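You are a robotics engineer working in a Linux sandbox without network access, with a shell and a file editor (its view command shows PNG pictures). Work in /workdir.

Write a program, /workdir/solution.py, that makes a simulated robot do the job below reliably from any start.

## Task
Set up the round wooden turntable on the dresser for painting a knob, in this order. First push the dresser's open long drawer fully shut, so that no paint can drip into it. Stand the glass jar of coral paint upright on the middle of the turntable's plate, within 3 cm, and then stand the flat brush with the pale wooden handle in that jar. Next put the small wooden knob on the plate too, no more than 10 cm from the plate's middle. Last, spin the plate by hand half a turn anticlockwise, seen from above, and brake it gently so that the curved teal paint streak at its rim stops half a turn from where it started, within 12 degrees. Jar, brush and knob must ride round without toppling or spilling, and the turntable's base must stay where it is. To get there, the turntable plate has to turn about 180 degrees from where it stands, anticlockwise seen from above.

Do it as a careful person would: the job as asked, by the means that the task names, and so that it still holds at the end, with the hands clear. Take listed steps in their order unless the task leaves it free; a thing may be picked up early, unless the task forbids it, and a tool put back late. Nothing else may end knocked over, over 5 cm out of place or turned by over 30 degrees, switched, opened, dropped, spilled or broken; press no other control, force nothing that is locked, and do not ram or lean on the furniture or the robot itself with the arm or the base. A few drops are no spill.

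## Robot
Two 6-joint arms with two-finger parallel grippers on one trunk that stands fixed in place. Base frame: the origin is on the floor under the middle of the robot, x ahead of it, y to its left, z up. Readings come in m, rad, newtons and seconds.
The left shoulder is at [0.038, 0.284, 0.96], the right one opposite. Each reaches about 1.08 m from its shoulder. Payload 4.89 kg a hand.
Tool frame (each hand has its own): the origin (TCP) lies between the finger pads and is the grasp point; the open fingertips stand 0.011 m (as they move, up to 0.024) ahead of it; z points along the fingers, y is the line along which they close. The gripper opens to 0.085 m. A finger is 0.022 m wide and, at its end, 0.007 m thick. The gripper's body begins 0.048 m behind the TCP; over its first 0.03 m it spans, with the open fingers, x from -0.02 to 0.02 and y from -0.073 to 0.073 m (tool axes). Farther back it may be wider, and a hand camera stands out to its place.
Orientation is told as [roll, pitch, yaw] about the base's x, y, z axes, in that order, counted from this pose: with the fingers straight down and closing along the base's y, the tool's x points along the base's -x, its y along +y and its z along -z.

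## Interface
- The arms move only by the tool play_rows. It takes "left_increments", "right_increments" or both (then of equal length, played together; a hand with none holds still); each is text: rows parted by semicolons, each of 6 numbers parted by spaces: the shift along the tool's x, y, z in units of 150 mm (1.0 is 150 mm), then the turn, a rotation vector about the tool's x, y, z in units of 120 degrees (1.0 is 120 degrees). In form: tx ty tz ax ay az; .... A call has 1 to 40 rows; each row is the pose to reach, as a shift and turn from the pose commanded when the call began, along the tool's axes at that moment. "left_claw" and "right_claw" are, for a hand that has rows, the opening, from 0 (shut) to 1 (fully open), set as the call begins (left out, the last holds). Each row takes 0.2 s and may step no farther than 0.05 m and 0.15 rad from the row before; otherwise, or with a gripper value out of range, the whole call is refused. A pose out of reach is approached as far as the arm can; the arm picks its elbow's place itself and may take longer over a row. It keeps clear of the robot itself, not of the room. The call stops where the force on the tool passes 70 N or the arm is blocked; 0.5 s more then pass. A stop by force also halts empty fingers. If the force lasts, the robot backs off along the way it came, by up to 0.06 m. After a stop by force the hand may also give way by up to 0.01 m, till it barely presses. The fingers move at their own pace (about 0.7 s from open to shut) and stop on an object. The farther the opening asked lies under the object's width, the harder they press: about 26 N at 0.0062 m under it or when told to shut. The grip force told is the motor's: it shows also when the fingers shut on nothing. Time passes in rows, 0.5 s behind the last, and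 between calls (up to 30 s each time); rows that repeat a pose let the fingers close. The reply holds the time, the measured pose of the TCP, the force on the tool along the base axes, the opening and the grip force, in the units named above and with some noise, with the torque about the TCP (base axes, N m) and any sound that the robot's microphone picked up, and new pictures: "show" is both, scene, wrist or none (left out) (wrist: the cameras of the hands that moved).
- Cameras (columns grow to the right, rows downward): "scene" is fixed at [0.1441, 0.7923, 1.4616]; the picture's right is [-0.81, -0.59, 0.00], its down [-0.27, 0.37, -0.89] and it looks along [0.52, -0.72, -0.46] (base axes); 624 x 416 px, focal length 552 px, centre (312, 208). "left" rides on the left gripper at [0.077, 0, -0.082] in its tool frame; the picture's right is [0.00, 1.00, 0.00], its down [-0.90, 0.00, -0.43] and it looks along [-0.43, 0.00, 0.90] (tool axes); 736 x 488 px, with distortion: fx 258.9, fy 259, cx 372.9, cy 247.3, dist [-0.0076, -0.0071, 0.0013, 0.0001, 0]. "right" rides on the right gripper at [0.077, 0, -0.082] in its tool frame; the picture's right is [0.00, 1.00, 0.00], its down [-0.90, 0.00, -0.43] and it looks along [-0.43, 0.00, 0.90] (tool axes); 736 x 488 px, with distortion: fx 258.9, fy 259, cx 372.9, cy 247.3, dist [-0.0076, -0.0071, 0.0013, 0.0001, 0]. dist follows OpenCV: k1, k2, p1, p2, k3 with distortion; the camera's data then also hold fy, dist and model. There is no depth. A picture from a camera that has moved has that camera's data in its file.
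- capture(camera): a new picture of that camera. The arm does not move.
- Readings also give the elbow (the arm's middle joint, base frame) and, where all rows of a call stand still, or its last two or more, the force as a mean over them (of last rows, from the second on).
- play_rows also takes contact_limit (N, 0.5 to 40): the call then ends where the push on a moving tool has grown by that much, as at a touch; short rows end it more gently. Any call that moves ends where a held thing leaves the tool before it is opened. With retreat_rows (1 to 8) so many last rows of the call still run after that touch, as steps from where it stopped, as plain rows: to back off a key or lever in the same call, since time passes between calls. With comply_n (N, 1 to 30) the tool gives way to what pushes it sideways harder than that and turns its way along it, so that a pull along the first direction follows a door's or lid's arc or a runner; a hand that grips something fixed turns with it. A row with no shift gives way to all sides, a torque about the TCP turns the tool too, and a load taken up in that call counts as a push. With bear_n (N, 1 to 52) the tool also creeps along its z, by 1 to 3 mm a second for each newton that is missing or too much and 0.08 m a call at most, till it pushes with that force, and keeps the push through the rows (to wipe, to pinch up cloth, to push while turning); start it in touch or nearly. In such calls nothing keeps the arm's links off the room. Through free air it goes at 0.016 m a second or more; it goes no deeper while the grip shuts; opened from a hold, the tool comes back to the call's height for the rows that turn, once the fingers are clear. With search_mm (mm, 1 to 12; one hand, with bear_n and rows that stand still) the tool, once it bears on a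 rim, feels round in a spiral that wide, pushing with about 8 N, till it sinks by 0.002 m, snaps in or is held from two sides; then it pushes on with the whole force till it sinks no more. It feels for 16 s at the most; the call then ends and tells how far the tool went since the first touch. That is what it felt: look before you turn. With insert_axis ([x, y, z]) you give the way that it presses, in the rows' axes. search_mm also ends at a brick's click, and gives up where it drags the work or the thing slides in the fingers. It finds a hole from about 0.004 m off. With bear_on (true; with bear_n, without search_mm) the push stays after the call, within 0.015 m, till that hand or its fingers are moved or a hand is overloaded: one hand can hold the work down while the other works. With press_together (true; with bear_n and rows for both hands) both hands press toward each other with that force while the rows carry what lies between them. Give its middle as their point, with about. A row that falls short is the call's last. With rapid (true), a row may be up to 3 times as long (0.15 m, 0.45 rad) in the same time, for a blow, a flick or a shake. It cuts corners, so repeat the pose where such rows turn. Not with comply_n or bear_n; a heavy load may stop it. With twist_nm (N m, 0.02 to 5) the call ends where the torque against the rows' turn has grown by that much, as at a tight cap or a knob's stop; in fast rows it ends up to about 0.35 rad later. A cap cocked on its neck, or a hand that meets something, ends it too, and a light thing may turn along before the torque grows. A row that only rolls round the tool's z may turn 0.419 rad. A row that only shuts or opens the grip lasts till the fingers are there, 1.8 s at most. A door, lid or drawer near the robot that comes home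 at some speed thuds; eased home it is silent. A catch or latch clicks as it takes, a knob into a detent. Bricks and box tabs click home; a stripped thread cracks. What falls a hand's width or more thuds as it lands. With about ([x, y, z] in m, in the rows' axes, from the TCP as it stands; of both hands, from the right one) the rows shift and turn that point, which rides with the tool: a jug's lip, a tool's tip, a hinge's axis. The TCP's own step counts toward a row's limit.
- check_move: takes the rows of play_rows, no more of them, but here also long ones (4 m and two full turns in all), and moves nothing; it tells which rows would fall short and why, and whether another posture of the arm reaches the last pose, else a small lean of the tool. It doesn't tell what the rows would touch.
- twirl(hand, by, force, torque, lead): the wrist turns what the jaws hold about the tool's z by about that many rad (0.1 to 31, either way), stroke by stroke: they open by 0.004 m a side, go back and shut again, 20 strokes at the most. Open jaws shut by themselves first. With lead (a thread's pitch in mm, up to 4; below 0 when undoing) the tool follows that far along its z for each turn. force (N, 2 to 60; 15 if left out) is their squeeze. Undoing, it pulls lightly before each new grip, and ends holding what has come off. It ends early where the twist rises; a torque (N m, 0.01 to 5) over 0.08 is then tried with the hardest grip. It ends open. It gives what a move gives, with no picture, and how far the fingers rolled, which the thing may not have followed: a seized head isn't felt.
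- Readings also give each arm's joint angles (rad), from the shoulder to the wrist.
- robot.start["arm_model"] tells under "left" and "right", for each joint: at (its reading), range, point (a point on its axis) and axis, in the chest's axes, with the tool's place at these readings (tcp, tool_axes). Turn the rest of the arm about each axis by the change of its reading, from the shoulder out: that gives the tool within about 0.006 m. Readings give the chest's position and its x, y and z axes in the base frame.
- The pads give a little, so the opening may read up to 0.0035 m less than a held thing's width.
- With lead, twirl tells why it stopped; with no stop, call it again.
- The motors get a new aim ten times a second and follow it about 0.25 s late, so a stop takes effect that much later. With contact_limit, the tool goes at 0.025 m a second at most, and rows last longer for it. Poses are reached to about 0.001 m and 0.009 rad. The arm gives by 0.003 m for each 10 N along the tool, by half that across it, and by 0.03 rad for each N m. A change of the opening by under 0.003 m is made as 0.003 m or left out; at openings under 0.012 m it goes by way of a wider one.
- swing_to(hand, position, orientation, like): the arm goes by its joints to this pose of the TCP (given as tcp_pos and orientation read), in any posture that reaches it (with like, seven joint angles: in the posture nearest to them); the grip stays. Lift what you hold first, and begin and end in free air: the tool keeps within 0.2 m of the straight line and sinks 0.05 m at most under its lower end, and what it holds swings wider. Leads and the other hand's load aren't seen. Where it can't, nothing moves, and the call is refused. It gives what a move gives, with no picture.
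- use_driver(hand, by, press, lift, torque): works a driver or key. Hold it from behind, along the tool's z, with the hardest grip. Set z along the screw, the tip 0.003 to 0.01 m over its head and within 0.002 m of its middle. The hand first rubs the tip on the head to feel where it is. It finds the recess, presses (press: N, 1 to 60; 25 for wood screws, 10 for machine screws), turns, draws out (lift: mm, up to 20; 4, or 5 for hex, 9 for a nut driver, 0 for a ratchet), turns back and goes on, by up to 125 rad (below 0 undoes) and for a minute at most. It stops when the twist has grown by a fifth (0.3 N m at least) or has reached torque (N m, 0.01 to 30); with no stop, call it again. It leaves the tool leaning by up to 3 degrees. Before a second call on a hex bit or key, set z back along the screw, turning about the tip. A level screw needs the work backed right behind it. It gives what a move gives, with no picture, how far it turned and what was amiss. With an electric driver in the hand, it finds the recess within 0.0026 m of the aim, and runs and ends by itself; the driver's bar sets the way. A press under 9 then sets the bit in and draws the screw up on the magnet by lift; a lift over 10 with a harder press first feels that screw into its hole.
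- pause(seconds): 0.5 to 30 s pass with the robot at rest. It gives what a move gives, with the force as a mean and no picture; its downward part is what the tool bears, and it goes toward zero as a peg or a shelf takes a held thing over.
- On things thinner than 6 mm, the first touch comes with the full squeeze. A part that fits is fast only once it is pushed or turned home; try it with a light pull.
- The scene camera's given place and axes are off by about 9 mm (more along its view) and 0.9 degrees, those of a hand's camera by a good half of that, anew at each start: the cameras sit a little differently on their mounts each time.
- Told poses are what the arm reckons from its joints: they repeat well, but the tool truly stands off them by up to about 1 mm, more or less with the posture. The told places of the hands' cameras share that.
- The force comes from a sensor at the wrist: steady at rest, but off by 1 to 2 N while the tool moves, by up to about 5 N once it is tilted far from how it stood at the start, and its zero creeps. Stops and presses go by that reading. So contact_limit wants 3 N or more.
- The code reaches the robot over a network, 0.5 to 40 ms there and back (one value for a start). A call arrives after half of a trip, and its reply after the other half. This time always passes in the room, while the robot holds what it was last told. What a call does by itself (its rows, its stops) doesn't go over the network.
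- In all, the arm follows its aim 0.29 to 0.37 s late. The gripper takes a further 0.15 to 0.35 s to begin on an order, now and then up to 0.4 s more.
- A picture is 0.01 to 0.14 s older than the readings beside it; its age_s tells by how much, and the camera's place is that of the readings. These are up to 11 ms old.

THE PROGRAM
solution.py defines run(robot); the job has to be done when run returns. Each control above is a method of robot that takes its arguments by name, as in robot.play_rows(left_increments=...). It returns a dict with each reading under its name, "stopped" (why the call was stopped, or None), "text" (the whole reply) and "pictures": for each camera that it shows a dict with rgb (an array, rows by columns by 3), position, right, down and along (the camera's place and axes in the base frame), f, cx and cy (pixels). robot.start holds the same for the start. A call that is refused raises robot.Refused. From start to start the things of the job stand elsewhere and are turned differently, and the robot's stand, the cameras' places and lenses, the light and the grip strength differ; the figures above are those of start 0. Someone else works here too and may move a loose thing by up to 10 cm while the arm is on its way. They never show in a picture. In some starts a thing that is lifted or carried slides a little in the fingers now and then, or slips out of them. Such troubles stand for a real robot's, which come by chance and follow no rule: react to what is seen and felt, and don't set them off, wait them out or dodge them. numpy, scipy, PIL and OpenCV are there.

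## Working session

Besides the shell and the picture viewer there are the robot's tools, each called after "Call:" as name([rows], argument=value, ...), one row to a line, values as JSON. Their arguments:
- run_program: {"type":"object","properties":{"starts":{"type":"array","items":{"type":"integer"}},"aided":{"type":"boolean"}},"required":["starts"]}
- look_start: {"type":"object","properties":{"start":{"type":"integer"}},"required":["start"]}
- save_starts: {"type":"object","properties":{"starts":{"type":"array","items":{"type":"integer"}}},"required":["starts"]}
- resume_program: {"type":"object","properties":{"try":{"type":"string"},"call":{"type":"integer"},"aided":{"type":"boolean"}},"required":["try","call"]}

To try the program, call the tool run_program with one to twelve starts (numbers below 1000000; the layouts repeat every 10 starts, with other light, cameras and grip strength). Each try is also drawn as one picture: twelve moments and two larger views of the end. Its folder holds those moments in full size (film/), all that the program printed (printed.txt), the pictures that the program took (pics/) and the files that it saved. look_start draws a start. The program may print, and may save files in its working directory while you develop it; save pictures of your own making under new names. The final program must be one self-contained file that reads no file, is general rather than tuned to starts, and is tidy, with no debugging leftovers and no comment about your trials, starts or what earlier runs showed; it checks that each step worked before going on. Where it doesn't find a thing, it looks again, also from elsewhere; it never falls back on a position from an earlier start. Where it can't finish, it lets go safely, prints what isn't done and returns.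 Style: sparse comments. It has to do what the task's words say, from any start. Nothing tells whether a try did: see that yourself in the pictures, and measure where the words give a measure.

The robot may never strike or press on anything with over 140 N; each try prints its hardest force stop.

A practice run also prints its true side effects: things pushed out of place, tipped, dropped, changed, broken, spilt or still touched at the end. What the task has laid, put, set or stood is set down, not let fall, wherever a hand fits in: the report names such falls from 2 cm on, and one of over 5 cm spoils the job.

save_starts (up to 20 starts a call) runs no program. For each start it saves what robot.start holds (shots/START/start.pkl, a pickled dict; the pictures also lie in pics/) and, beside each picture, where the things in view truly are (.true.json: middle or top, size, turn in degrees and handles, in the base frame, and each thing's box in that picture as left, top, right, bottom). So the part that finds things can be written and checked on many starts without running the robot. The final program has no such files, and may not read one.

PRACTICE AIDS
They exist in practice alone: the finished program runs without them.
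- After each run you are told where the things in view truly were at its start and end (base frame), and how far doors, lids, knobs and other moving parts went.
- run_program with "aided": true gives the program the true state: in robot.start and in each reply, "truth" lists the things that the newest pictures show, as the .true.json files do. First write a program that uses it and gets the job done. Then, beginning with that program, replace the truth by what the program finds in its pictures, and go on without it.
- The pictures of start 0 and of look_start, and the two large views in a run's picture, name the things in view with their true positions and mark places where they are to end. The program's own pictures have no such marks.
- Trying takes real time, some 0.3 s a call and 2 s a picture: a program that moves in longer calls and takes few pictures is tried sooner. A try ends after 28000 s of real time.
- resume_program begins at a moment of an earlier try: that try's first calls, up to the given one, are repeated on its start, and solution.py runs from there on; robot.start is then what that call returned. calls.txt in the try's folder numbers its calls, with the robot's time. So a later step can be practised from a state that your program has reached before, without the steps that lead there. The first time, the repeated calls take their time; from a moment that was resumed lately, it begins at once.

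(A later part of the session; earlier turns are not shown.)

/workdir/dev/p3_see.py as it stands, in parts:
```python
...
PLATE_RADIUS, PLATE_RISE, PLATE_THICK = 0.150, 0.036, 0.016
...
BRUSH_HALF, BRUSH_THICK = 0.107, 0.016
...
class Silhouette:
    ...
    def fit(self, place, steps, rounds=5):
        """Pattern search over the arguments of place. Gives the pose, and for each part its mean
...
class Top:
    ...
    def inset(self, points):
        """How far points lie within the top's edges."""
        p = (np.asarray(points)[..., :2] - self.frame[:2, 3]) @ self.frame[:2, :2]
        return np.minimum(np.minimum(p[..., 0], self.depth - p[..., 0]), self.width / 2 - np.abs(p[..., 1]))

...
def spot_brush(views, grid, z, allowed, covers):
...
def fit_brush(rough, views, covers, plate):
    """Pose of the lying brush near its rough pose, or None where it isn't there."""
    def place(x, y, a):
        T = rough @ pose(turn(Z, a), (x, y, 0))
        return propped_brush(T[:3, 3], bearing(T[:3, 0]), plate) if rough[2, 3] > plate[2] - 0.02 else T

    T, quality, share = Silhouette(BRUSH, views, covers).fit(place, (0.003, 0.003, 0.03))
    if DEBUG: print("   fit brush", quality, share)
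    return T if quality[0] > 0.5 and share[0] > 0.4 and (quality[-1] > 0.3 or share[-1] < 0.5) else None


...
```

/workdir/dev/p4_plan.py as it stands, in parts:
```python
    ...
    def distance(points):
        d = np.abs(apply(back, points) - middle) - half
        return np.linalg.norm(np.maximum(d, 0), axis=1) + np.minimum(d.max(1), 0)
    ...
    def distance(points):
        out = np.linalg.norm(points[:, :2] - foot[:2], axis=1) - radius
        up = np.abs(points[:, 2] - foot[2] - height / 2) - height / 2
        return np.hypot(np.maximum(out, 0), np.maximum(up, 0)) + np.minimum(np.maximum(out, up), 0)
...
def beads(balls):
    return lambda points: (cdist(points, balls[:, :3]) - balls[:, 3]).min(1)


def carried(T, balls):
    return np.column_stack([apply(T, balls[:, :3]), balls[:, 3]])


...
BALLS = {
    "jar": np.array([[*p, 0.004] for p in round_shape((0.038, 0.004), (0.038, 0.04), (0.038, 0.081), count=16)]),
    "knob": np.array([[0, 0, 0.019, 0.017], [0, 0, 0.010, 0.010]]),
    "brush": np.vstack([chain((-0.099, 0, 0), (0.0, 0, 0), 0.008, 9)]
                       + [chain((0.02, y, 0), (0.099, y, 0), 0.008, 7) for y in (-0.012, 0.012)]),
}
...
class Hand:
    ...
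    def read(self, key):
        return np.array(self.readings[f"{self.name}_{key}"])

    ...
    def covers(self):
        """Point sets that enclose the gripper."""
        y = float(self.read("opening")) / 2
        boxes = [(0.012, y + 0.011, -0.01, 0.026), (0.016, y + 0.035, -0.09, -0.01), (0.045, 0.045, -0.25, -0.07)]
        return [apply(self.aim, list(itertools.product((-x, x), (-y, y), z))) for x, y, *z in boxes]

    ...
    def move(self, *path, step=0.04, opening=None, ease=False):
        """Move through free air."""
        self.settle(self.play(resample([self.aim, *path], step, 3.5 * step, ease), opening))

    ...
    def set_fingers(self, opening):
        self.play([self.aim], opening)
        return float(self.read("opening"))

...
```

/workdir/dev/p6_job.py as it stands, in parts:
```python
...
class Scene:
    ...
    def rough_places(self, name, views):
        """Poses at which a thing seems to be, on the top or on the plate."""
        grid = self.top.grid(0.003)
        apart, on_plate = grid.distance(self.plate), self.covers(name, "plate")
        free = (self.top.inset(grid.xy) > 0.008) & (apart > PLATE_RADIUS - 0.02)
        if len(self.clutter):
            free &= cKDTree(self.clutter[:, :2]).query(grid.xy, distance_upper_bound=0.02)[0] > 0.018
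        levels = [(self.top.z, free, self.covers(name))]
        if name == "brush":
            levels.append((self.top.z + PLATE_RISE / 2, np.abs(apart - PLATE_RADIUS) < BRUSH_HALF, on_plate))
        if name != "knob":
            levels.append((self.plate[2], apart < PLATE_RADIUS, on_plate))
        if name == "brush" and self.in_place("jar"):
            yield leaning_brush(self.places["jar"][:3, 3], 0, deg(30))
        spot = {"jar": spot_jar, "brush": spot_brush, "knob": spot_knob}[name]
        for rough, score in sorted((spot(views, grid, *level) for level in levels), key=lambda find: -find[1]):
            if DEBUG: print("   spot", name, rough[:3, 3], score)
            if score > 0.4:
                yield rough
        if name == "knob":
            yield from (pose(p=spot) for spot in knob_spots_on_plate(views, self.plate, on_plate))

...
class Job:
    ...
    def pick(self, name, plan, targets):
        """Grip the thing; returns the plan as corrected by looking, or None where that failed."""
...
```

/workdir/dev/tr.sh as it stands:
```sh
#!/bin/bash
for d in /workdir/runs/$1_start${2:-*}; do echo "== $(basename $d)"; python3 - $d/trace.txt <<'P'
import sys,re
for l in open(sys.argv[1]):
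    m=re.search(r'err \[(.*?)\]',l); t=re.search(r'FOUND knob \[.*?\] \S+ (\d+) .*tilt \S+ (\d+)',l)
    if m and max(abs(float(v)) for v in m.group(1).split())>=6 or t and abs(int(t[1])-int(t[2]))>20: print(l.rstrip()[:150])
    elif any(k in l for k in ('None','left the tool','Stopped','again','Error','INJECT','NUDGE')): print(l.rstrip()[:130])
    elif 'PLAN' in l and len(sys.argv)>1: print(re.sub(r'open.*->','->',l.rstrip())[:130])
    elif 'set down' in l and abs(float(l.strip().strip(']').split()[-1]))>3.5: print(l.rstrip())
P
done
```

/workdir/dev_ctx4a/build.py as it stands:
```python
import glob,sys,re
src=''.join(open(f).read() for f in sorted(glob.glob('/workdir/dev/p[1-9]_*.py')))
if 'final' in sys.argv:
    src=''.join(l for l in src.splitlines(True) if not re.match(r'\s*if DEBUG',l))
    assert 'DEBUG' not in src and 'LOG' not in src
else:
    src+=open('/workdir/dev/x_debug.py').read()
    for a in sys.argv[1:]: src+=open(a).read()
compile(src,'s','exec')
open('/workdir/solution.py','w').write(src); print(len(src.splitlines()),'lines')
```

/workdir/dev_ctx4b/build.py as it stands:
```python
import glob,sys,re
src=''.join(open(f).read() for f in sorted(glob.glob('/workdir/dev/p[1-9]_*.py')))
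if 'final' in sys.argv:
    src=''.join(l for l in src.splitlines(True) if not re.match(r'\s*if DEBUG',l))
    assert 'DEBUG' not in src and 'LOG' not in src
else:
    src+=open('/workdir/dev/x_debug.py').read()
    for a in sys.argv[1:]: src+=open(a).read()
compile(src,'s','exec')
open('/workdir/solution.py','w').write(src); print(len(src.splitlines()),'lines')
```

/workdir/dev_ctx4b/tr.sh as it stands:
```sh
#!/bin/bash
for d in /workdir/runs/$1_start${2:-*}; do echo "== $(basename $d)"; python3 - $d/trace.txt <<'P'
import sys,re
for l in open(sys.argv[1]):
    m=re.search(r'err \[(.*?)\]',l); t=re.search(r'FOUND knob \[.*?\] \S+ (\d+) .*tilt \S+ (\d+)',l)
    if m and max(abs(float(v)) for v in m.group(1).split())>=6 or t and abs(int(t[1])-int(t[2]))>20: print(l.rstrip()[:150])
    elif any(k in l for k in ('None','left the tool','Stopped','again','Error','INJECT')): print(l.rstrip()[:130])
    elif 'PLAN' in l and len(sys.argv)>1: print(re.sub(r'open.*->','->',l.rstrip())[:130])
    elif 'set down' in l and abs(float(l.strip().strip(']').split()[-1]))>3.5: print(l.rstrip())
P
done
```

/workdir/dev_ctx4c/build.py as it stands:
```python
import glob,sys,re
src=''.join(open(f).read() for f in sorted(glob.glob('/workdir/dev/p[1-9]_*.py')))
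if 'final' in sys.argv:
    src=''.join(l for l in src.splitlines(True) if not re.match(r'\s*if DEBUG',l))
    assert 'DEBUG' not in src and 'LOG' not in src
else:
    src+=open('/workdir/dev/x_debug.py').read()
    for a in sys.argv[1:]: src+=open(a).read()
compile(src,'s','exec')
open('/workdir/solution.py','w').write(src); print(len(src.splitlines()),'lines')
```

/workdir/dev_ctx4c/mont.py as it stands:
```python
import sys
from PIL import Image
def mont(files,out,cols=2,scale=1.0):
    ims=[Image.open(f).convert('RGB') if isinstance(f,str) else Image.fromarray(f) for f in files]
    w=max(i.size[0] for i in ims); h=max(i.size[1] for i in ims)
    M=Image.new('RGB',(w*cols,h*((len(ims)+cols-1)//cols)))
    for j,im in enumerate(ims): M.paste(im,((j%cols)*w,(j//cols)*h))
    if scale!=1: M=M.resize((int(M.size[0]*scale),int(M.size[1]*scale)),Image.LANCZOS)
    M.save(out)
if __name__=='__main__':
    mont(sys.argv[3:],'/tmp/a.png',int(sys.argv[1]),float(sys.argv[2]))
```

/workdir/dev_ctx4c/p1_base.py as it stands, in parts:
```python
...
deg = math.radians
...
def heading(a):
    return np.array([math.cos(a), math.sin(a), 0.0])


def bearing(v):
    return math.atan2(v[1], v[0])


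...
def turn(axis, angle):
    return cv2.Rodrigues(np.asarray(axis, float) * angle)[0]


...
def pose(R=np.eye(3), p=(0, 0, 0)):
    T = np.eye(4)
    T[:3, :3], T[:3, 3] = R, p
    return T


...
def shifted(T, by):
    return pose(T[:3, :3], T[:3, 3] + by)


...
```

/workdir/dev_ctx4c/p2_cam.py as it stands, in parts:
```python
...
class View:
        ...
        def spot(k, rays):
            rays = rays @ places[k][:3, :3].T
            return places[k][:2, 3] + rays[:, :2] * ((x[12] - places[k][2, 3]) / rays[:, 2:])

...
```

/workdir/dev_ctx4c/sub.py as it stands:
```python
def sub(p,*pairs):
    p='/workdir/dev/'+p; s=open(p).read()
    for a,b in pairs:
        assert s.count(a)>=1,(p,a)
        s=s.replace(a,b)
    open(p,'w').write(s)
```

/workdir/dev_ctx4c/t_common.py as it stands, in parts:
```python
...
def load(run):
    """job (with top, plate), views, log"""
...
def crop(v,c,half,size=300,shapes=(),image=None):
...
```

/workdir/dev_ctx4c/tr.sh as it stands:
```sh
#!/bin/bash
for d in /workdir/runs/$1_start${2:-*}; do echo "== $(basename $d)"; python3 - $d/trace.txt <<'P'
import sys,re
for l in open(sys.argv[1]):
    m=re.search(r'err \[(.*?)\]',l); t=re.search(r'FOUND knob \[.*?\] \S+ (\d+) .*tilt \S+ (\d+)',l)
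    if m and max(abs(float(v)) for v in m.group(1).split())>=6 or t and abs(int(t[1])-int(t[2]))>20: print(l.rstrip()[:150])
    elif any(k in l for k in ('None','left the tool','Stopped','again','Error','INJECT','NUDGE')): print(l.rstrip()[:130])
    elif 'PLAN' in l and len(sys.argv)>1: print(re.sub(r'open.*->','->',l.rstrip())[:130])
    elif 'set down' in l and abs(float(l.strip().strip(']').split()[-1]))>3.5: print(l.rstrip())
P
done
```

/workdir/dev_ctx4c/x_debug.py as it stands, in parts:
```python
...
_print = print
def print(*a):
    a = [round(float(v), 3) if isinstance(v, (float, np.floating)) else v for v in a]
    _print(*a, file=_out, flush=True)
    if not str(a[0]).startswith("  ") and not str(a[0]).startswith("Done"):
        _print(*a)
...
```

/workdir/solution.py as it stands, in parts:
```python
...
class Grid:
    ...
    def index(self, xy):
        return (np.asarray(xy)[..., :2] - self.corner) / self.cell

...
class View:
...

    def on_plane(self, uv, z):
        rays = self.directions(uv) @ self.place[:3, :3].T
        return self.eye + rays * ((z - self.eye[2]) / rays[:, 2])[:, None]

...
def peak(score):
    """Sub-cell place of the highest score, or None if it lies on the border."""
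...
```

```bash
cd /workdir/dev; cat > /tmp/a.py <<'E'
import sys; sys.path.insert(0,'/workdir/dev')
from t_common import *
from builtins import print as _print
for r in sorted(glob.glob('/workdir/runs/014_start10[0-8]')):
    j,V,L=load(os.path.basename(r)); S=j.scene
    ks=[k for k in range(len(L)) if 'review' in L[k]['caller']][-2:]
    S.places=dict(L[ks[0]]['places']); views=[V[k] for k in ks]
    grid=S.top.grid(.003); free=(S.top.inset(grid.xy)>.008)&(grid.distance(S.plate)>.13)
    T,s=spot_brush(views,grid,S.top.z,free,S.covers('brush'))
    _print(r[-3:],T[:3,3].round(2),round(float(s),2),end=' '); 
    sys.modules['t_common'].print=lambda *a:_print(*a,end=' ')
    _print(S.fit('brush',T,views) is not None)
E
OMP_NUM_THREADS=1 python3 /tmp/a.py
```

```text
100 [ 0.82 -0.4   0.91] 0.29    fit brush [0.0587 0.1655 0.     0.    ] [1. 1. 0. 0.] False
101 [ 0.8  -0.43  0.91] 0.46    fit brush [ 0.5628 -0.022   0.973   0.    ] [1.     1.     1.0134 0.    ] True
102 [ 0.84 -0.36  0.91] 0.38    fit brush [ 0.4414 -0.0917  0.9844  0.    ] [0.9999 1.0001 1.     0.    ] False
103 [ 0.84 -0.37  0.91] 0.4    fit brush [ 0.4251 -0.0576  0.9923  0.    ] [1.     1.0001 1.     0.    ] False
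104 [ 0.82 -0.3   0.91] 0.35    fit brush [-0.0861  0.7881  0.9349  0.8397] [1.     1.     1.     0.1477] False
105 [ 0.85 -0.36  0.91] 0.29    fit brush [-0.3598  0.3138  0.9414  0.9952] [1.     1.     1.     0.9758] False
106 [ 0.81 -0.36  0.91] 0.25    fit brush [0.48   0.0141 0.4024 0.0077] [1.     1.     1.     0.4728] False
107 [ 0.76 -0.35  0.91] 0.3    fit brush [-0.0204 -0.3282  0.9889 -2.2644] [ 1.0002  1.0006  0.9927 -0.0019] False
108 [ 0.77 -0.35  0.91] 0.37    fit brush [0.1292 0.7191 0.9631 0.    ] [1.     1.     0.9433 0.    ] False
```

```bash
cd /workdir; grep -h -A2 "spot brush" runs/0{09,10,11,12,13,14}*/trace.txt | python3 -c "
import sys,re
L=sys.stdin.read().split('\n'); a=[];b=[]
for i,l in enumerate(L):
    if 'spot brush' in l:
        s=float(l.split()[-1]); ok=i+2<len(L) and 'FOUND brush [' in L[i+2] and 'fit brush' in L[i+1]
        (a if ok else b).append(s)
print(len(a),sorted(a)[:15]); print(sorted(b)[::-1][:15])"
```

```text
58 [0.479, 0.523, 0.609, 0.643, 0.643, 0.66, 0.665, 0.67, 0.67, 0.678, 0.679, 0.685, 0.686, 0.687, 0.689]
[0.775, 0.767, 0.758, 0.748, 0.745, 0.743, 0.741, 0.734, 0.723, 0.723, 0.721, 0.72, 0.719, 0.719, 0.713]
```

```bash
cd /workdir/dev; python3 - <<'E'
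from sub import sub
sub('p6_job.py',
("""        free = (self.top.inset(grid.xy) > 0.008) & (apart > PLATE_RADIUS - 0.02)
        if len(self.clutter):
            free &= cKDTree(self.clutter[:, :2]).query(grid.xy, distance_upper_bound=0.02)[0] > 0.018
        levels = [(self.top.z, free, self.covers(name))]
        if name == "brush":
            levels.append((self.top.z + PLATE_RISE / 2, np.abs(apart - PLATE_RADIUS) < BRUSH_HALF, on_plate))
        if name != "knob":
            levels.append((self.plate[2], apart < PLATE_RADIUS, on_plate))
""","""        on_top = (self.top.inset(grid.xy) > 0.008) & (apart > PLATE_RADIUS - 0.02)
        cluttered = cKDTree(self.clutter[:, :2]).query(grid.xy, distance_upper_bound=0.02)[0] < 0.018
        levels = [(0.4, self.top.z, on_top & ~cluttered, self.covers(name))]
        if name == "brush":
            levels.append((0.55, self.top.z, on_top & cluttered, self.covers(name)))
            levels.append((0.4, self.top.z + PLATE_RISE / 2, np.abs(apart - PLATE_RADIUS) < BRUSH_HALF, on_plate))
        if name != "knob":
            levels.append((0.4, self.plate[2], apart < PLATE_RADIUS, on_plate))
"""),
("""        for rough, score in sorted((spot(views, grid, *level) for level in levels), key=lambda find: -find[1]):
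""","""        finds = [(*spot(views, grid, *level), least) for least, *level in levels]
        for rough, score, least in sorted(finds, key=lambda find: -find[1]):
"""),
("            if score > 0.4:\n","            if score > least:\n"))
E
python3 -c "
from scipy.spatial import cKDTree; import numpy as np
print(cKDTree(np.zeros((0,2))).query(np.zeros((2,2,2)),distance_upper_bound=.02)[0])"
cat > x_inject2.py <<'E'

# ---- dev only: the brush is first let go beside or over the clutter
RNG = []
_run2 = run
def run(robot):
    RNG.append(np.random.default_rng(int(np.asarray(robot.start["pictures"]["scene"]["rgb"], np.int64).sum())))
    _run2(robot)
Job.shut_drawer = lambda self: setattr(self.scene, "drawer", None)
Job.spin_plate = Job.check_load = lambda self: None
_arrange = Job.arrange
def arrange(self, *names):
    if len(names) == 3:
        return
    if len(names) == 2:
        S, rng, goals = self.scene, RNG[0], []
        deep = rng.random() < 0.7
        while len(goals) < 6:
            p = S.clutter[:, :3].mean(0) + rng.uniform(.05, .15) * heading(deg(rng.uniform(20, 200))); p[2] = S.top.z + .008
            T = pose(turn(Z, rng.uniform(0, 2 * math.pi)), p); b = carried(T, BALLS["brush"]); d = beads(S.clutter)(b[:, :3]) - b[:, 3]
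            if ((.25 < (d < 0).mean() < .7) if deep else -.008 < d.min() < .003) and S.top.inset(b[:, :3]).min() > .025 and np.linalg.norm(b[:, :2] - S.plate[:2], axis=1).min() > .17:
                goals.append((0, shifted(T, Z * 0.032)))
        targets = lambda *_: goals
        plan = self.plan("brush", targets)
        plan = plan and self.pick("brush", plan, targets)
        if plan:
            hand = plan.hand
            for leg in plan.legs:
                hand.move(*leg, step=0.018, ease=True)
            hand.move(plan.place @ hand.grip, step=0.01)
            print("  INJECT rag", deep, plan.place[:3, 3], math.degrees(bearing(plan.place[:3, 0])))
            hand.holds = None
            hand.set_fingers(plan.grip.opening)
            hand.move(*plan.away, step=0.02)
    _arrange(self, *names)
Job.arrange = arrange
E
python3 build.py x_inject2.py
```

```text
[[inf inf]
 [inf inf]]
1924 lines
```

Call:
run_program(starts=[0,2,3,7,8,9], aided=true)

```text
start 0: the program ran to its end; ended at 201 s after 97 calls; force stops 0; side effects: none; picture: runs/015_start0/film.png
truly, at the start (base frame, m): middle dresser drawer middle [0.688, 0.0, 0.544], slid to 0.1 (shut 0.0, open 0.3); mixing jar middle [1.026, 0.295, 0.948], turned 147.0 degrees; turntable top [0.71, 0.0, 0.941], turned -90.0 degrees; flat brush middle [0.97, -0.151, 0.913], turned -37.0 degrees; wooden knob middle [0.769, 0.457, 0.92], turned -159.0 degrees; turntable plate middle [0.71, 0.0, 0.933], turned to -0.0 degrees (shut 0.0, open 360.0)
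truly, at the end (base frame, m): middle dresser drawer middle [0.688, 0.0, 0.544], slid to 0.1 (shut 0.0, open 0.3); mixing jar middle [0.708, 0.003, 0.984], turned 116.0 degrees; turntable top [0.71, 0.0, 0.941], turned -89.0 degrees; flat brush middle [0.744, 0.009, 1.034], turned -170.0 degrees; wooden knob middle [0.769, 0.457, 0.92], turned -159.0 degrees; turntable plate middle [0.71, 0.0, 0.933], turned to 0.8 degrees (shut 0.0, open 360.0)
truly, parts that move: middle dresser drawer slides from 0 (shut) to 300 (open) mm: 100 at the start, 100 to 100 on the way, 100 at the end; turntable plate turns from 0 (shut) to 360 (open) degrees: -0 at the start, -0 to 0.8 on the way, 0.8 at the end; left top drawer pull turns from 0 (shut) to 100 (open) degrees: 0 at the start, 0 to 0 on the way, 0 at the end; right top drawer pull turns from 0 (shut) to 100 (open) degrees: 0 at the start, 0 to 0 on the way, 0 at the end; left top dresser drawer slides from 0 (shut) to 300 (open) mm: 0 at the start, 0 to 0 on the way, 0 at the end; right top dresser drawer slides from 0 (shut) to 300 (open) mm: 0 at the start, 0 to 0 on the way, 0 at the end

start 2: the program ran to its end; ended at 140 s after 70 calls; force stops 0; side effects: none; picture: runs/015_start2/film.png
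truly, at the start (base frame, m): middle dresser drawer middle [0.738, 0.0, 0.544], slid to 0.1 (shut 0.0, open 0.3); mixing jar middle [0.871, 0.457, 0.948], turned -95.0 degrees; turntable top [0.76, 0.0, 0.941], turned -90.0 degrees; flat brush middle [0.87, -0.179, 0.913], turned -16.0 degrees; wooden knob middle [0.684, 0.327, 0.92], turned -23.0 degrees; turntable plate middle [0.76, 0.0, 0.933], turned to -0.0 degrees (shut 0.0, open 360.0)
truly, at the end (base frame, m): middle dresser drawer middle [0.738, 0.0, 0.544], slid to 0.1 (shut 0.0, open 0.3); mixing jar middle [0.76, 0.0, 0.984], turned -131.0 degrees; turntable top [0.76, 0.0, 0.941], turned -90.0 degrees; flat brush middle [0.789, 0.021, 1.035], turned -144.0 degrees; wooden knob middle [0.684, 0.327, 0.92], turned -23.0 degrees; turntable plate middle [0.76, 0.0, 0.933], turned to -0.2 degrees (shut 0.0, open 360.0)
truly, parts that move: middle dresser drawer slides from 0 (shut) to 300 (open) mm: 100 at the start, 100 to 100 on the way, 100 at the end; turntable plate turns from 0 (shut) to 360 (open) degrees: -0 at the start, -0.2 to -0 on the way, -0.2 at the end; left top drawer pull turns from 0 (shut) to 100 (open) degrees: 0 at the start, 0 to 0 on the way, 0 at the end; right top drawer pull turns from 0 (shut) to 100 (open) degrees: 0 at the start, 0 to 0 on the way, 0 at the end; left top dresser drawer slides from 0 (shut) to 300 (open) mm: 0 at the start, 0 to 0 on the way, 0 at the end; right top dresser drawer slides from 0 (shut) to 300 (open) mm: 0 at the start, 0 to 0 on the way, 0 at the end

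start 3: the program ran to its end; ended at 158 s after 78 calls; force stops 0; side effects: none; picture: runs/015_start3/film.png
truly, at the start (base frame, m): middle dresser drawer middle [0.738, 0.0, 0.544], slid to 0.1 (shut 0.0, open 0.3); mixing jar middle [0.833, 0.479, 0.948], turned 74.0 degrees; turntable top [0.76, 0.0, 0.941], turned -90.0 degrees; flat brush middle [0.812, -0.23, 0.913], turned 0.0 degrees; wooden knob middle [0.755, 0.226, 0.92], turned 65.0 degrees; turntable plate middle [0.76, 0.0, 0.933], turned to -0.0 degrees (shut 0.0, open 360.0)
truly, at the end (base frame, m): middle dresser drawer middle [0.738, 0.0, 0.544], slid to 0.1 (shut 0.0, open 0.3); mixing jar middle [0.761, -0.001, 0.984], turned 39.0 degrees; turntable top [0.76, 0.0, 0.941], turned -90.0 degrees; flat brush middle [0.79, 0.021, 1.034], turned -144.0 degrees; wooden knob middle [0.755, 0.226, 0.92], turned 65.0 degrees; turntable plate middle [0.76, 0.0, 0.933], turned to 0.1 degrees (shut 0.0, open 360.0)
truly, parts that move: middle dresser drawer slides from 0 (shut) to 300 (open) mm: 100 at the start, 100 to 100 on the way, 100 at the end; turntable plate turns from 0 (shut) to 360 (open) degrees: -0 at the start, -0 to 0.1 on the way, 0.1 at the end; right top drawer pull turns from 0 (shut) to 100 (open) degrees: 0 at the start, 0 to 0 on the way, 0 at the end; left top drawer pull turns from 0 (shut) to 100 (open) degrees: 0 at the start, 0 to 0 on the way, 0 at the end; right top dresser drawer slides from 0 (shut) to 300 (open) mm: 0 at the start, 0 to 0 on the way, 0 at the end; left top dresser drawer slides from 0 (shut) to 300 (open) mm: 0 at the start, 0 to 0 on the way, 0 at the end; right middle drawer pull turns from 0 (shut) to 100 (open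) degrees: 0 at the start, 0 to 0 on the way, 0 at the end

start 7: the program ran to its end; ended at 160 s after 80 calls; force stops 0; side effects: none; picture: runs/015_start7/film.png
truly, at the start (base frame, m): middle dresser drawer middle [0.638, 0.0, 0.544], slid to 0.1 (shut 0.0, open 0.3); mixing jar middle [0.973, 0.345, 0.948], turned 10.0 degrees; turntable top [0.66, 0.0, 0.941], turned -90.0 degrees; flat brush middle [0.825, -0.138, 0.913], turned 94.0 degrees; wooden knob middle [0.895, 0.436, 0.92], turned -37.0 degrees; turntable plate middle [0.66, 0.0, 0.933], turned to -0.0 degrees (shut 0.0, open 360.0)
truly, at the end (base frame, m): middle dresser drawer middle [0.638, 0.0, 0.544], slid to 0.1 (shut 0.0, open 0.3); mixing jar middle [0.659, 0.0, 0.984], turned -22.0 degrees; turntable top [0.66, 0.0, 0.941], turned -90.0 degrees; flat brush middle [0.686, 0.024, 1.034], turned -139.0 degrees; wooden knob middle [0.895, 0.436, 0.92], turned -37.0 degrees; turntable plate middle [0.66, 0.0, 0.933], turned to 0.0 degrees (shut 0.0, open 360.0)
truly, parts that move: middle dresser drawer slides from 0 (shut) to 300 (open) mm: 100 at the start, 100 to 100 on the way, 100 at the end; turntable plate turns from 0 (shut) to 360 (open) degrees: -0 at the start, -0.1 to -0 on the way, 0 at the end; left top drawer pull turns from 0 (shut) to 100 (open) degrees: 0 at the start, 0 to 0 on the way, 0 at the end; right top drawer pull turns from 0 (shut) to 100 (open) degrees: 0 at the start, 0 to 0 on the way, 0 at the end; right top dresser drawer slides from 0 (shut) to 300 (open) mm: 0 at the start, 0 to 0 on the way, 0 at the end; left top dresser drawer slides from 0 (shut) to 300 (open) mm: 0 at the start, 0 to 0 on the way, 0 at the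 end; right middle drawer pull turns from 0 (shut) to 100 (open) degrees: 0 at the start, 0 to 0 on the way, 0 at the end

start 8: the program ran to its end; ended at 173 s after 84 calls; force stops 0; side effects: none; picture: runs/015_start8/film.png
truly, at the start (base frame, m): middle dresser drawer middle [0.638, 0.0, 0.544], slid to 0.1 (shut 0.0, open 0.3); mixing jar middle [0.705, 0.398, 0.948], turned 122.0 degrees; turntable top [0.66, 0.0, 0.941], turned -90.0 degrees; flat brush middle [0.721, -0.185, 0.913], turned 174.0 degrees; wooden knob middle [0.61, 0.43, 0.92], turned 19.0 degrees; turntable plate middle [0.66, 0.0, 0.933], turned to -0.0 degrees (shut 0.0, open 360.0)
truly, at the end (base frame, m): middle dresser drawer middle [0.638, 0.0, 0.544], slid to 0.1 (shut 0.0, open 0.3); mixing jar middle [0.661, -0.001, 0.984], turned 89.0 degrees; turntable top [0.66, 0.0, 0.941], turned -90.0 degrees; flat brush middle [0.697, 0.005, 1.034], turned -170.0 degrees; wooden knob middle [0.61, 0.43, 0.92], turned 19.0 degrees; turntable plate middle [0.66, 0.0, 0.933], turned to -0.2 degrees (shut 0.0, open 360.0)
truly, parts that move: middle dresser drawer slides from 0 (shut) to 300 (open) mm: 100 at the start, 100 to 100 on the way, 100 at the end; turntable plate turns from 0 (shut) to 360 (open) degrees: -0 at the start, -0.2 to -0 on the way, -0.2 at the end; right top drawer pull turns from 0 (shut) to 100 (open) degrees: 0 at the start, 0 to 0 on the way, 0 at the end; left top drawer pull turns from 0 (shut) to 100 (open) degrees: 0 at the start, 0 to 0 on the way, 0 at the end; left top dresser drawer slides from 0 (shut) to 300 (open) mm: 0 at the start, 0 to 0 on the way, 0 at the end; right top dresser drawer slides from 0 (shut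) to 300 (open) mm: 0 at the start, 0 to 0 on the way, 0 at the end; right middle drawer pull turns from 0 (shut) to 100 (open) degrees: 0 at the start, 0 to 0 on the way, 0 at the end

start 9: the program ran to its end; ended at 193 s after 99 calls; force stops 0; side effects: none; picture: runs/015_start9/film.png
truly, at the start (base frame, m): middle dresser drawer middle [0.688, 0.0, 0.544], slid to 0.1 (shut 0.0, open 0.3); mixing jar middle [0.805, 0.236, 0.948], turned -132.0 degrees; turntable top [0.71, 0.0, 0.941], turned -90.0 degrees; flat brush middle [0.768, -0.227, 0.913], turned -9.0 degrees; wooden knob middle [0.643, 0.463, 0.92], turned 59.0 degrees; turntable plate middle [0.71, 0.0, 0.933], turned to -0.0 degrees (shut 0.0, open 360.0)
truly, at the end (base frame, m): middle dresser drawer middle [0.688, 0.0, 0.544], slid to 0.1 (shut 0.0, open 0.3); mixing jar middle [0.71, 0.0, 0.984], turned -151.0 degrees; turntable top [0.71, 0.0, 0.941], turned -90.0 degrees; flat brush middle [0.738, 0.024, 1.035], turned -142.0 degrees; wooden knob middle [0.643, 0.463, 0.92], turned 59.0 degrees; turntable plate middle [0.71, 0.0, 0.933], turned to 0.2 degrees (shut 0.0, open 360.0)
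truly, parts that move: middle dresser drawer slides from 0 (shut) to 300 (open) mm: 100 at the start, 100 to 100 on the way, 100 at the end; turntable plate turns from 0 (shut) to 360 (open) degrees: -0 at the start, -0 to 0.2 on the way, 0.2 at the end; right top drawer pull turns from 0 (shut) to 100 (open) degrees: 0 at the start, 0 to 0 on the way, 0 at the end; left top drawer pull turns from 0 (shut) to 100 (open) degrees: 0 at the start, 0 to 0 on the way, 0 at the end; right top dresser drawer slides from 0 (shut) to 300 (open) mm: 0 at the start, 0 to 0 on the way, 0 at the end; left top dresser drawer slides from 0 (shut) to 300 (open) mm: 0 at the start, 0 to 0 on the way, 0 at the end; right middle drawer pull turns from 0 (shut) to 100 (open) degrees: 0 at the start, 0 to 0 on the way, 0 at the end
```

```bash
cd /workdir/dev; python3 build.py final; rm -rf ../dev_ctx5a; cp -r ../dev ../dev_ctx5a; ./tr.sh 015 | grep -v "PLAN jar" | cut -c1-130
```

```text
1817 lines
== 015_start0
  INJECT rag True [ 0.9279 -0.2931  0.9454] 30.981
  PLAN brush right cost 2.27 grip 1.72 tilt 12 yaw 30 -> tilt 47 yaw 8 [0.739 0.009 1.043] axis z 0.52 [1, 50]
  PLAN brush right cost 3.34 grip 2.80 tilt 0 yaw 0 -> tilt 59 yaw 23 [0.737 0.017 1.043] axis z 0.52 [1, 55]
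  PLAN brush None
  PLAN brush right cost 0.94 grip 0.64 tilt 12 yaw 29 -> tilt 12 yaw 40 [ 0.895 -0.19   0.913] axis z 1.00 [2, 1, 2]
  PLAN brush right cost 0.46 grip 0.04 tilt 12 yaw 40 -> tilt 47 yaw 8 [0.739 0.009 1.043] axis z 0.52 [1, 51]
== 015_start2
  FOUND brush None ([0.87, -0.179, 0.913], -16.0, 0)
  PLAN brush right cost 2.10 grip 1.48 tilt 0 yaw 0 -> tilt 59 yaw 36 [0.785 0.017 1.043] axis z 0.52 [2, 56]
  set down brush [ 0.      0.     -3.8025]
== 015_start3
  INJECT rag True [ 0.8825 -0.2668  0.9453] -48.742
  PLAN brush right cost 1.09 grip 0.69 tilt 12 yaw -42 -> tilt 47 yaw 36 [0.786 0.018 1.043] axis z 0.52 [1, 45]
== 015_start7
  INJECT rag True [ 0.6646 -0.2671  0.9436] -66.729
  PLAN brush right cost 0.36 grip 0.04 tilt 12 yaw -67 -> tilt 47 yaw 40 [0.681 0.02  1.041] axis z 0.52 [1, 35]
  set down brush [ 0.      0.     -3.8025]
== 015_start8
  INJECT rag True [ 0.6669 -0.3612  0.9437] 3.69
  FOUND brush None ([0.665, -0.363, 0.914], 10.0, 1)
  PLAN brush right cost 0.76 grip 0.29 tilt 12 yaw 9 -> tilt 47 yaw 10 [0.693 0.003 1.041] axis z 0.52 [1, 58]
== 015_start9
  INJECT rag False [ 0.6645 -0.3935  0.9445] -109.922
  FOUND brush None ([0.667, -0.391, 0.913], -114.0, 0)
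  PLAN brush right cost 3.50 grip 3.07 tilt 0 yaw 0 -> tilt 59 yaw 38 [0.734 0.02  1.042] axis z 0.52 [1, 26]
  PLAN brush None
  PLAN brush right cost 1.31 grip 0.68 tilt 12 yaw -114 -> tilt 12 yaw -100 [ 0.647 -0.28   0.913] axis z 1.00 [2, 1, 2]
  PLAN brush right cost 0.27 grip 0.04 tilt 12 yaw -100 -> tilt 47 yaw 38 [0.734 0.02  1.042] axis z 0.52 [1, 24]
```

```bash
cd /workdir/dev; cat > /tmp/a.py <<'E'
import sys; sys.path.insert(0,'/workdir/dev')
from t_common import *
r=[]
for s in (0,2,3,7,8,9):
    j,V,L=load('015_start%d'%s); S=j.scene
    k=[k for k in range(len(L)) if 'tour' in L[k]['caller']]
    if not k: continue
    c=S.clutter[:,:3].mean(0); last=len(L)-1
    r.append(np.vstack([crop(V[k[1]],c,.2,240),crop(V[last],c,.2,240)]))
cv2.imwrite('/tmp/v.png',np.hstack(r)[...,::-1])
E
OMP_NUM_THREADS=1 python3 /tmp/a.py
```

```text
(no output)
```

View /tmp/v.png

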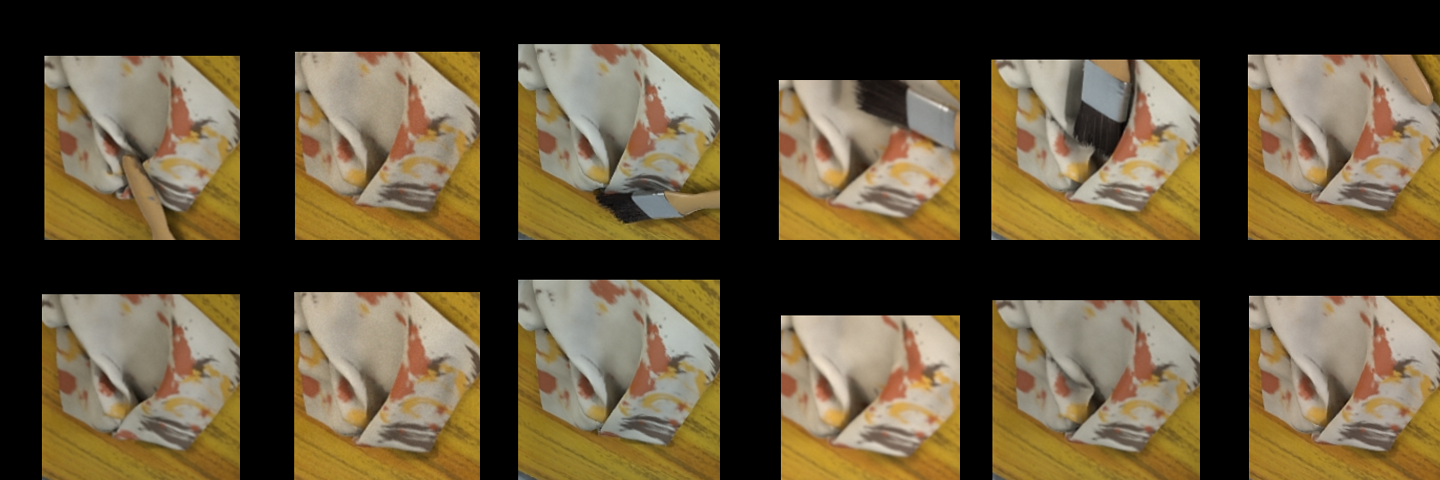

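```bash
cd /workdir; grep -v "^     \. " runs/015_start2/trace.txt | grep -B5 -A1 "FOUND .* None" | cut -c1-170; echo; grep -v "^     \. " runs/015_start9/trace.txt | sed -n '/INJECT/,$p' | cut -c1-150 | head -34;  grep -v "^     \. " runs/015_start0/trace.txt | sed -n '/INJECT/,$p' | cut -c1-150 | head -32
```

```text
    pic 14 right ['arrange', 'pick', 'recheck']
   fit brush [0.8748 0.8786 0.8495 0.7466] [0.9574 1.     1.     0.9962]
  FOUND brush [ 0.871 -0.181  0.914] -15 0 err [ 1. -2.  1.] true yaw/tilt -16.0 0 pic 14
    pic 15 right ['arrange', 'pick', 'recheck']
   fit brush [0.     0.9647 0.7256 0.8275] [0.     1.     1.     0.9731]
  FOUND brush None ([0.87, -0.179, 0.913], -16.0, 0)
    pic 16 left ['tour', 'inspect', 'watch']

  INJECT rag False [ 0.6645 -0.3935  0.9445] -109.922
    pic 16 left ['tour', 'inspect', 'watch']
    pic 17 right ['tour', 'inspect', 'watch']
   brush in jar 222.0 38.0 [ 0.6477 -0.0933  1.0247] [-0.9894] [0.0806]
   spot brush [0.6167 0.5118 0.9125] 0.323
   spot brush [ 0.8267 -0.4002  0.9125] 0.3
   spot brush [ 0.5747 -0.0162  0.9485] 0.279
   spot brush [ 0.5747 -0.0162  0.9305] 0.274
  FOUND brush None ([0.667, -0.391, 0.913], -114.0, 0)
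    pic 18 left ['arrange', 'search', 'tour']
    pic 19 right ['arrange', 'search', 'tour']
   brush in jar 222.0 38.0 [ 0.6477 -0.0933  1.0247] [-0.9894] [0.0806]
   spot brush [ 0.6677 -0.3882  0.9125] 0.71
   fit brush [0.8992 0.9395 0.6723 0.7959] [1.     0.9999 0.9999 1.    ]
  FOUND brush [ 0.668 -0.388  0.913] -114 0 err [ 1.  3. -0.] true yaw/tilt -114.0 0 pic 19
  PLAN brush right cost 3.50 grip 3.07 tilt 0 yaw 0 open 0.035 held [-0.02   0.     0.018] -> tilt 59 yaw 38 [0.734 0.02  1.042] axis z 0.52 [1, 26]
    pic 20 right ['fetch', 'pick', 'recheck']
   fit brush [0.9108 0.9832 0.7044 0.7527] [1.     0.9999 0.7159 0.623 ]
  FOUND brush [ 0.669 -0.389  0.913] -114 0 err [ 2.  2. -0.] true yaw/tilt -114.0 0 pic 20
  PLAN brush None
  PLAN brush right cost 1.31 grip 0.68 tilt 12 yaw -114 open 0.058 held [0.032 0.    0.019] -> tilt 12 yaw -100 [ 0.647 -0.28   0.913] axis z 1.00 [2,
    pic 21 right ['fetch', 'pick', 'recheck']
   fit brush [1.1565 0.9837 0.7529 0.8174] [0.7855 1.     0.9999 0.9915]
  FOUND brush [ 0.669 -0.389  0.913] -114 0 err [ 2.  2. -0.] true yaw/tilt -114.0 0 pic 21
    pic 22 right ['fetch', 'pick', 'recheck']
   fit brush [0.9873 0.6811 0.8121 0.6228] [0.6656 1.     0.9998 1.0139]
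  FOUND brush [ 0.667 -0.393  0.913] -115 0 err [-0. -2. -0.] true yaw/tilt -114.0 0 pic 22
  set down brush [ 0.      0.     -0.2469]
  PLAN brush right cost 0.27 grip 0.04 tilt 12 yaw -100 open 0.047 held [-0.048  0.     0.019] -> tilt 47 yaw 38 [0.734 0.02  1.042] axis z 0.52 [1, 2
    pic 23 right ['fetch', 'pick', 'recheck']
   fit brush [0.9411 0.8726 0.6426 0.7174] [1.     1.0004 0.9992 0.9947]
  FOUND brush [ 0.648 -0.276  0.913] -99 0 err [ 2.  2. -0.] true yaw/tilt -99.0 0 pic 23
    pic 24 right ['fetch', 'pick', 'recheck']
   fit brush [0.8673 0.7086 0.5005 0.7086] [1.0002 0.9919 1.0011 1.0001]
  INJECT rag True [ 0.9279 -0.2931  0.9454] 30.981
    pic 16 left ['tour', 'inspect', 'watch']
    pic 17 right ['tour', 'inspect', 'watch']
   brush in jar 228.0 38.0 [ 0.6747 -0.0642  1.0293] [-0.7819] [0.3897]
   spot brush [ 0.925  -0.298   0.9134] 0.798
   fit brush [0.9423 0.9365 0.5747 0.8185] [0.9683 0.9971 0.9987 0.9172]
  FOUND brush [ 0.928 -0.298  0.913] 30 0 err [ 5. -1. -4.] true yaw/tilt 29.0 2 pic 17
  PLAN brush right cost 2.27 grip 1.72 tilt 12 yaw 30 open 0.045 held [-0.023  0.     0.019] -> tilt 47 yaw 8 [0.739 0.009 1.043] axis z 0.52 [1, 50]
    pic 18 right ['fetch', 'pick', 'recheck']
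   fit brush [0.9784 0.9753 0.5373 0.8021] [1.     1.     0.9938 1.027 ]
  FOUND brush [ 0.923 -0.296  0.913] 28 0 err [-0.  1. -4.] true yaw/tilt 29.0 2 pic 18
  PLAN brush right cost 3.34 grip 2.80 tilt 0 yaw 0 open 0.045 held [-0.02   0.     0.018] -> tilt 59 yaw 23 [0.737 0.017 1.043] axis z 0.52 [1, 55]
    pic 19 right ['fetch', 'pick', 'recheck']
   fit brush [0.8809 0.8541 0.9886 0.9728] [1.0007 0.9985 1.0006 1.    ]
  FOUND brush [ 0.922 -0.298  0.913] 29 0 err [-1. -1. -4.] true yaw/tilt 29.0 2 pic 19
  PLAN brush None
  PLAN brush right cost 0.94 grip 0.64 tilt 12 yaw 29 open 0.058 held [0.032 0.    0.019] -> tilt 12 yaw 40 [ 0.895 -0.19   0.913] axis z 1.00 [2, 1, 
    pic 20 right ['fetch', 'pick', 'recheck']
   fit brush [0.963  0.9335 0.5199 0.9126] [1.     1.     1.     1.0006]
  FOUND brush [ 0.921 -0.297  0.913] 29 0 err [-2. -0. -4.] true yaw/tilt 29.0 2 pic 20
    pic 21 right ['fetch', 'pick', 'recheck']
   fit brush [1.039  0.9809 0.64   0.7748] [0.609  1.     0.9977 1.0083]
  FOUND brush [ 0.925 -0.295  0.913] 30 0 err [ 2.  2. -4.] true yaw/tilt 29.0 2 pic 21
  set down brush [ 0.      0.     -1.8272]
  PLAN brush right cost 0.46 grip 0.04 tilt 12 yaw 40 open 0.047 held [-0.048  0.     0.019] -> tilt 47 yaw 8 [0.739 0.009 1.043] axis z 0.52 [1, 51]
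    pic 22 right ['fetch', 'pick', 'recheck']
   fit brush [0.9728 0.8325 0.6628 0.7881] [1.     1.0107 1.0318 0.9976]
  FOUND brush [ 0.895 -0.19   0.913] 39 0 err [1. 2. 0.] true yaw/tilt 39.0 0 pic 22
    pic 23 right ['fetch', 'pick', 'recheck']
   fit brush [0.9204 0.9494 0.4354 0.8542] [1.0005 0.9952 0.9638 0.9604]
  FOUND brush [ 0.893 -0.191  0.913] 39 0 err [-1.  1.  0.] true yaw/tilt 39.0 0 pic 23
    pic 24 left ['put', 'brush_has_swung', 'watch']
```

```bash
cd /workdir/dev; python3 - <<'E'
from sub import sub
sub('p3_see.py',
("""    return T if quality[0] > 0.5 and share[0] > 0.4 and (quality[-1] > 0.3 or share[-1] < 0.5) else None
""","""    # The ferrule mirrors its surroundings, so its colour proves nothing.
    matches = (quality > (0.5, 0.2, -math.inf, 0.3)) | (share < 0.4)
    return T if matches.all() and max(share[0], share[1:].min()) > 0.4 else None
"""))
E
python3 build.py final; cd ..; python3 -m pyflakes solution.py 2>&1 | head; python3 - <<'E'
import re,ast,collections
s=open('/workdir/solution.py').read(); t=ast.parse(s)
w=collections.Counter(re.findall(r'[A-Za-z_]\w*',s))
for n in ast.walk(t):
    if isinstance(n,(ast.FunctionDef,ast.ClassDef)) and w[n.name]<2: print('unused',n.name)
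    if isinstance(n,ast.Name) and isinstance(n.ctx,ast.Store) and w[n.id]<2: print('unused var',n.id)
    if isinstance(n,ast.Attribute) and isinstance(n.ctx,ast.Store) and w[n.attr]<2: print('unused attr',n.attr)
    if isinstance(n,ast.FunctionDef):
        used={m.id for m in ast.walk(n) if isinstance(m,ast.Name) and isinstance(m.ctx,ast.Load)}
        for a in n.args.args:
            if a.arg not in used and a.arg!='self': print('arg',n.name,a.arg)
        for m in ast.walk(n):
            if isinstance(m,ast.Name) and isinstance(m.ctx,ast.Store) and m.id not in used and m.id!='_': print('local',n.name,m.id)
print([(i+1,len(l)) for i,l in enumerate(s.split('\n')) if len(l)>120])
print(s.count('#'), [k for k in ('.index(','Slipped','.joints','"shade"','"grey"','.directions','on_plane','peak(') if print(k,s.count(k))])
E
grep -n "#" solution.py
```

```text
1819 lines
python3.13: No module named pyflakes
arg brush_grips hand
unused on_plane
local enclosed part
local enclosed part
unused var KNOB_HEIGHT
[(572, 126), (656, 127), (727, 129), (739, 123), (743, 125), (889, 123), (933, 122), (963, 122), (1098, 126), (1105, 122), (1141, 127), (1150, 128), (1158, 124), (1180, 126), (1436, 129), (1459, 123), (1536, 132), (1540, 131), (1605, 122)]
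.index( 0
Slipped 2
.joints 1
"shade" 2
"grey" 3
.directions 3
on_plane 1
peak( 2
24 []
25:# ---------------------------------------------------------------- geometry
107:# ---------------------------------------------------------------- arm model
174:# ---------------------------------------------------------------- cameras
383:# ---------------------------------------------------------------- finding things
402:# Convex parts with their colours. Jar and knob have their origin at the foot, the brush in its
403:# middle with x toward the bristles.
414:# The knob stands, stands on its head or lies on its side: yaw and tilt of its axis.
710:    # The ferrule mirrors its surroundings, so its colour proves nothing.
813:# ---------------------------------------------------------------- keeping clear
844:# Bodies as rows of x, y, z and radius.
939:# ---------------------------------------------------------------- hands
1059:# ---------------------------------------------------------------- ways to grip and to set down
1061:# cost: how unwelcome the choice is; width: what the shut fingers should read; rise: the offset from
1062:# which the open fingers come in.
1064:# legs lead from the grip to a pose over the place where the thing is set; away leads off from there.
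1066:# Degrees by which the fingers may lean, and by which they may turn from the arm's own heading.
1192:# ---------------------------------------------------------------- the job
1194:# Poses of the left hand for looking over the dresser: place, yaw, tilt and roll. The right one mirrors them.
1338:    # ---- getting about
1368:    # ---- looking
1439:    # ---- planning how to move a thing
1547:    # ---- moving a thing
1690:    # ---- the drawer
1737:    # ---- the spin
```

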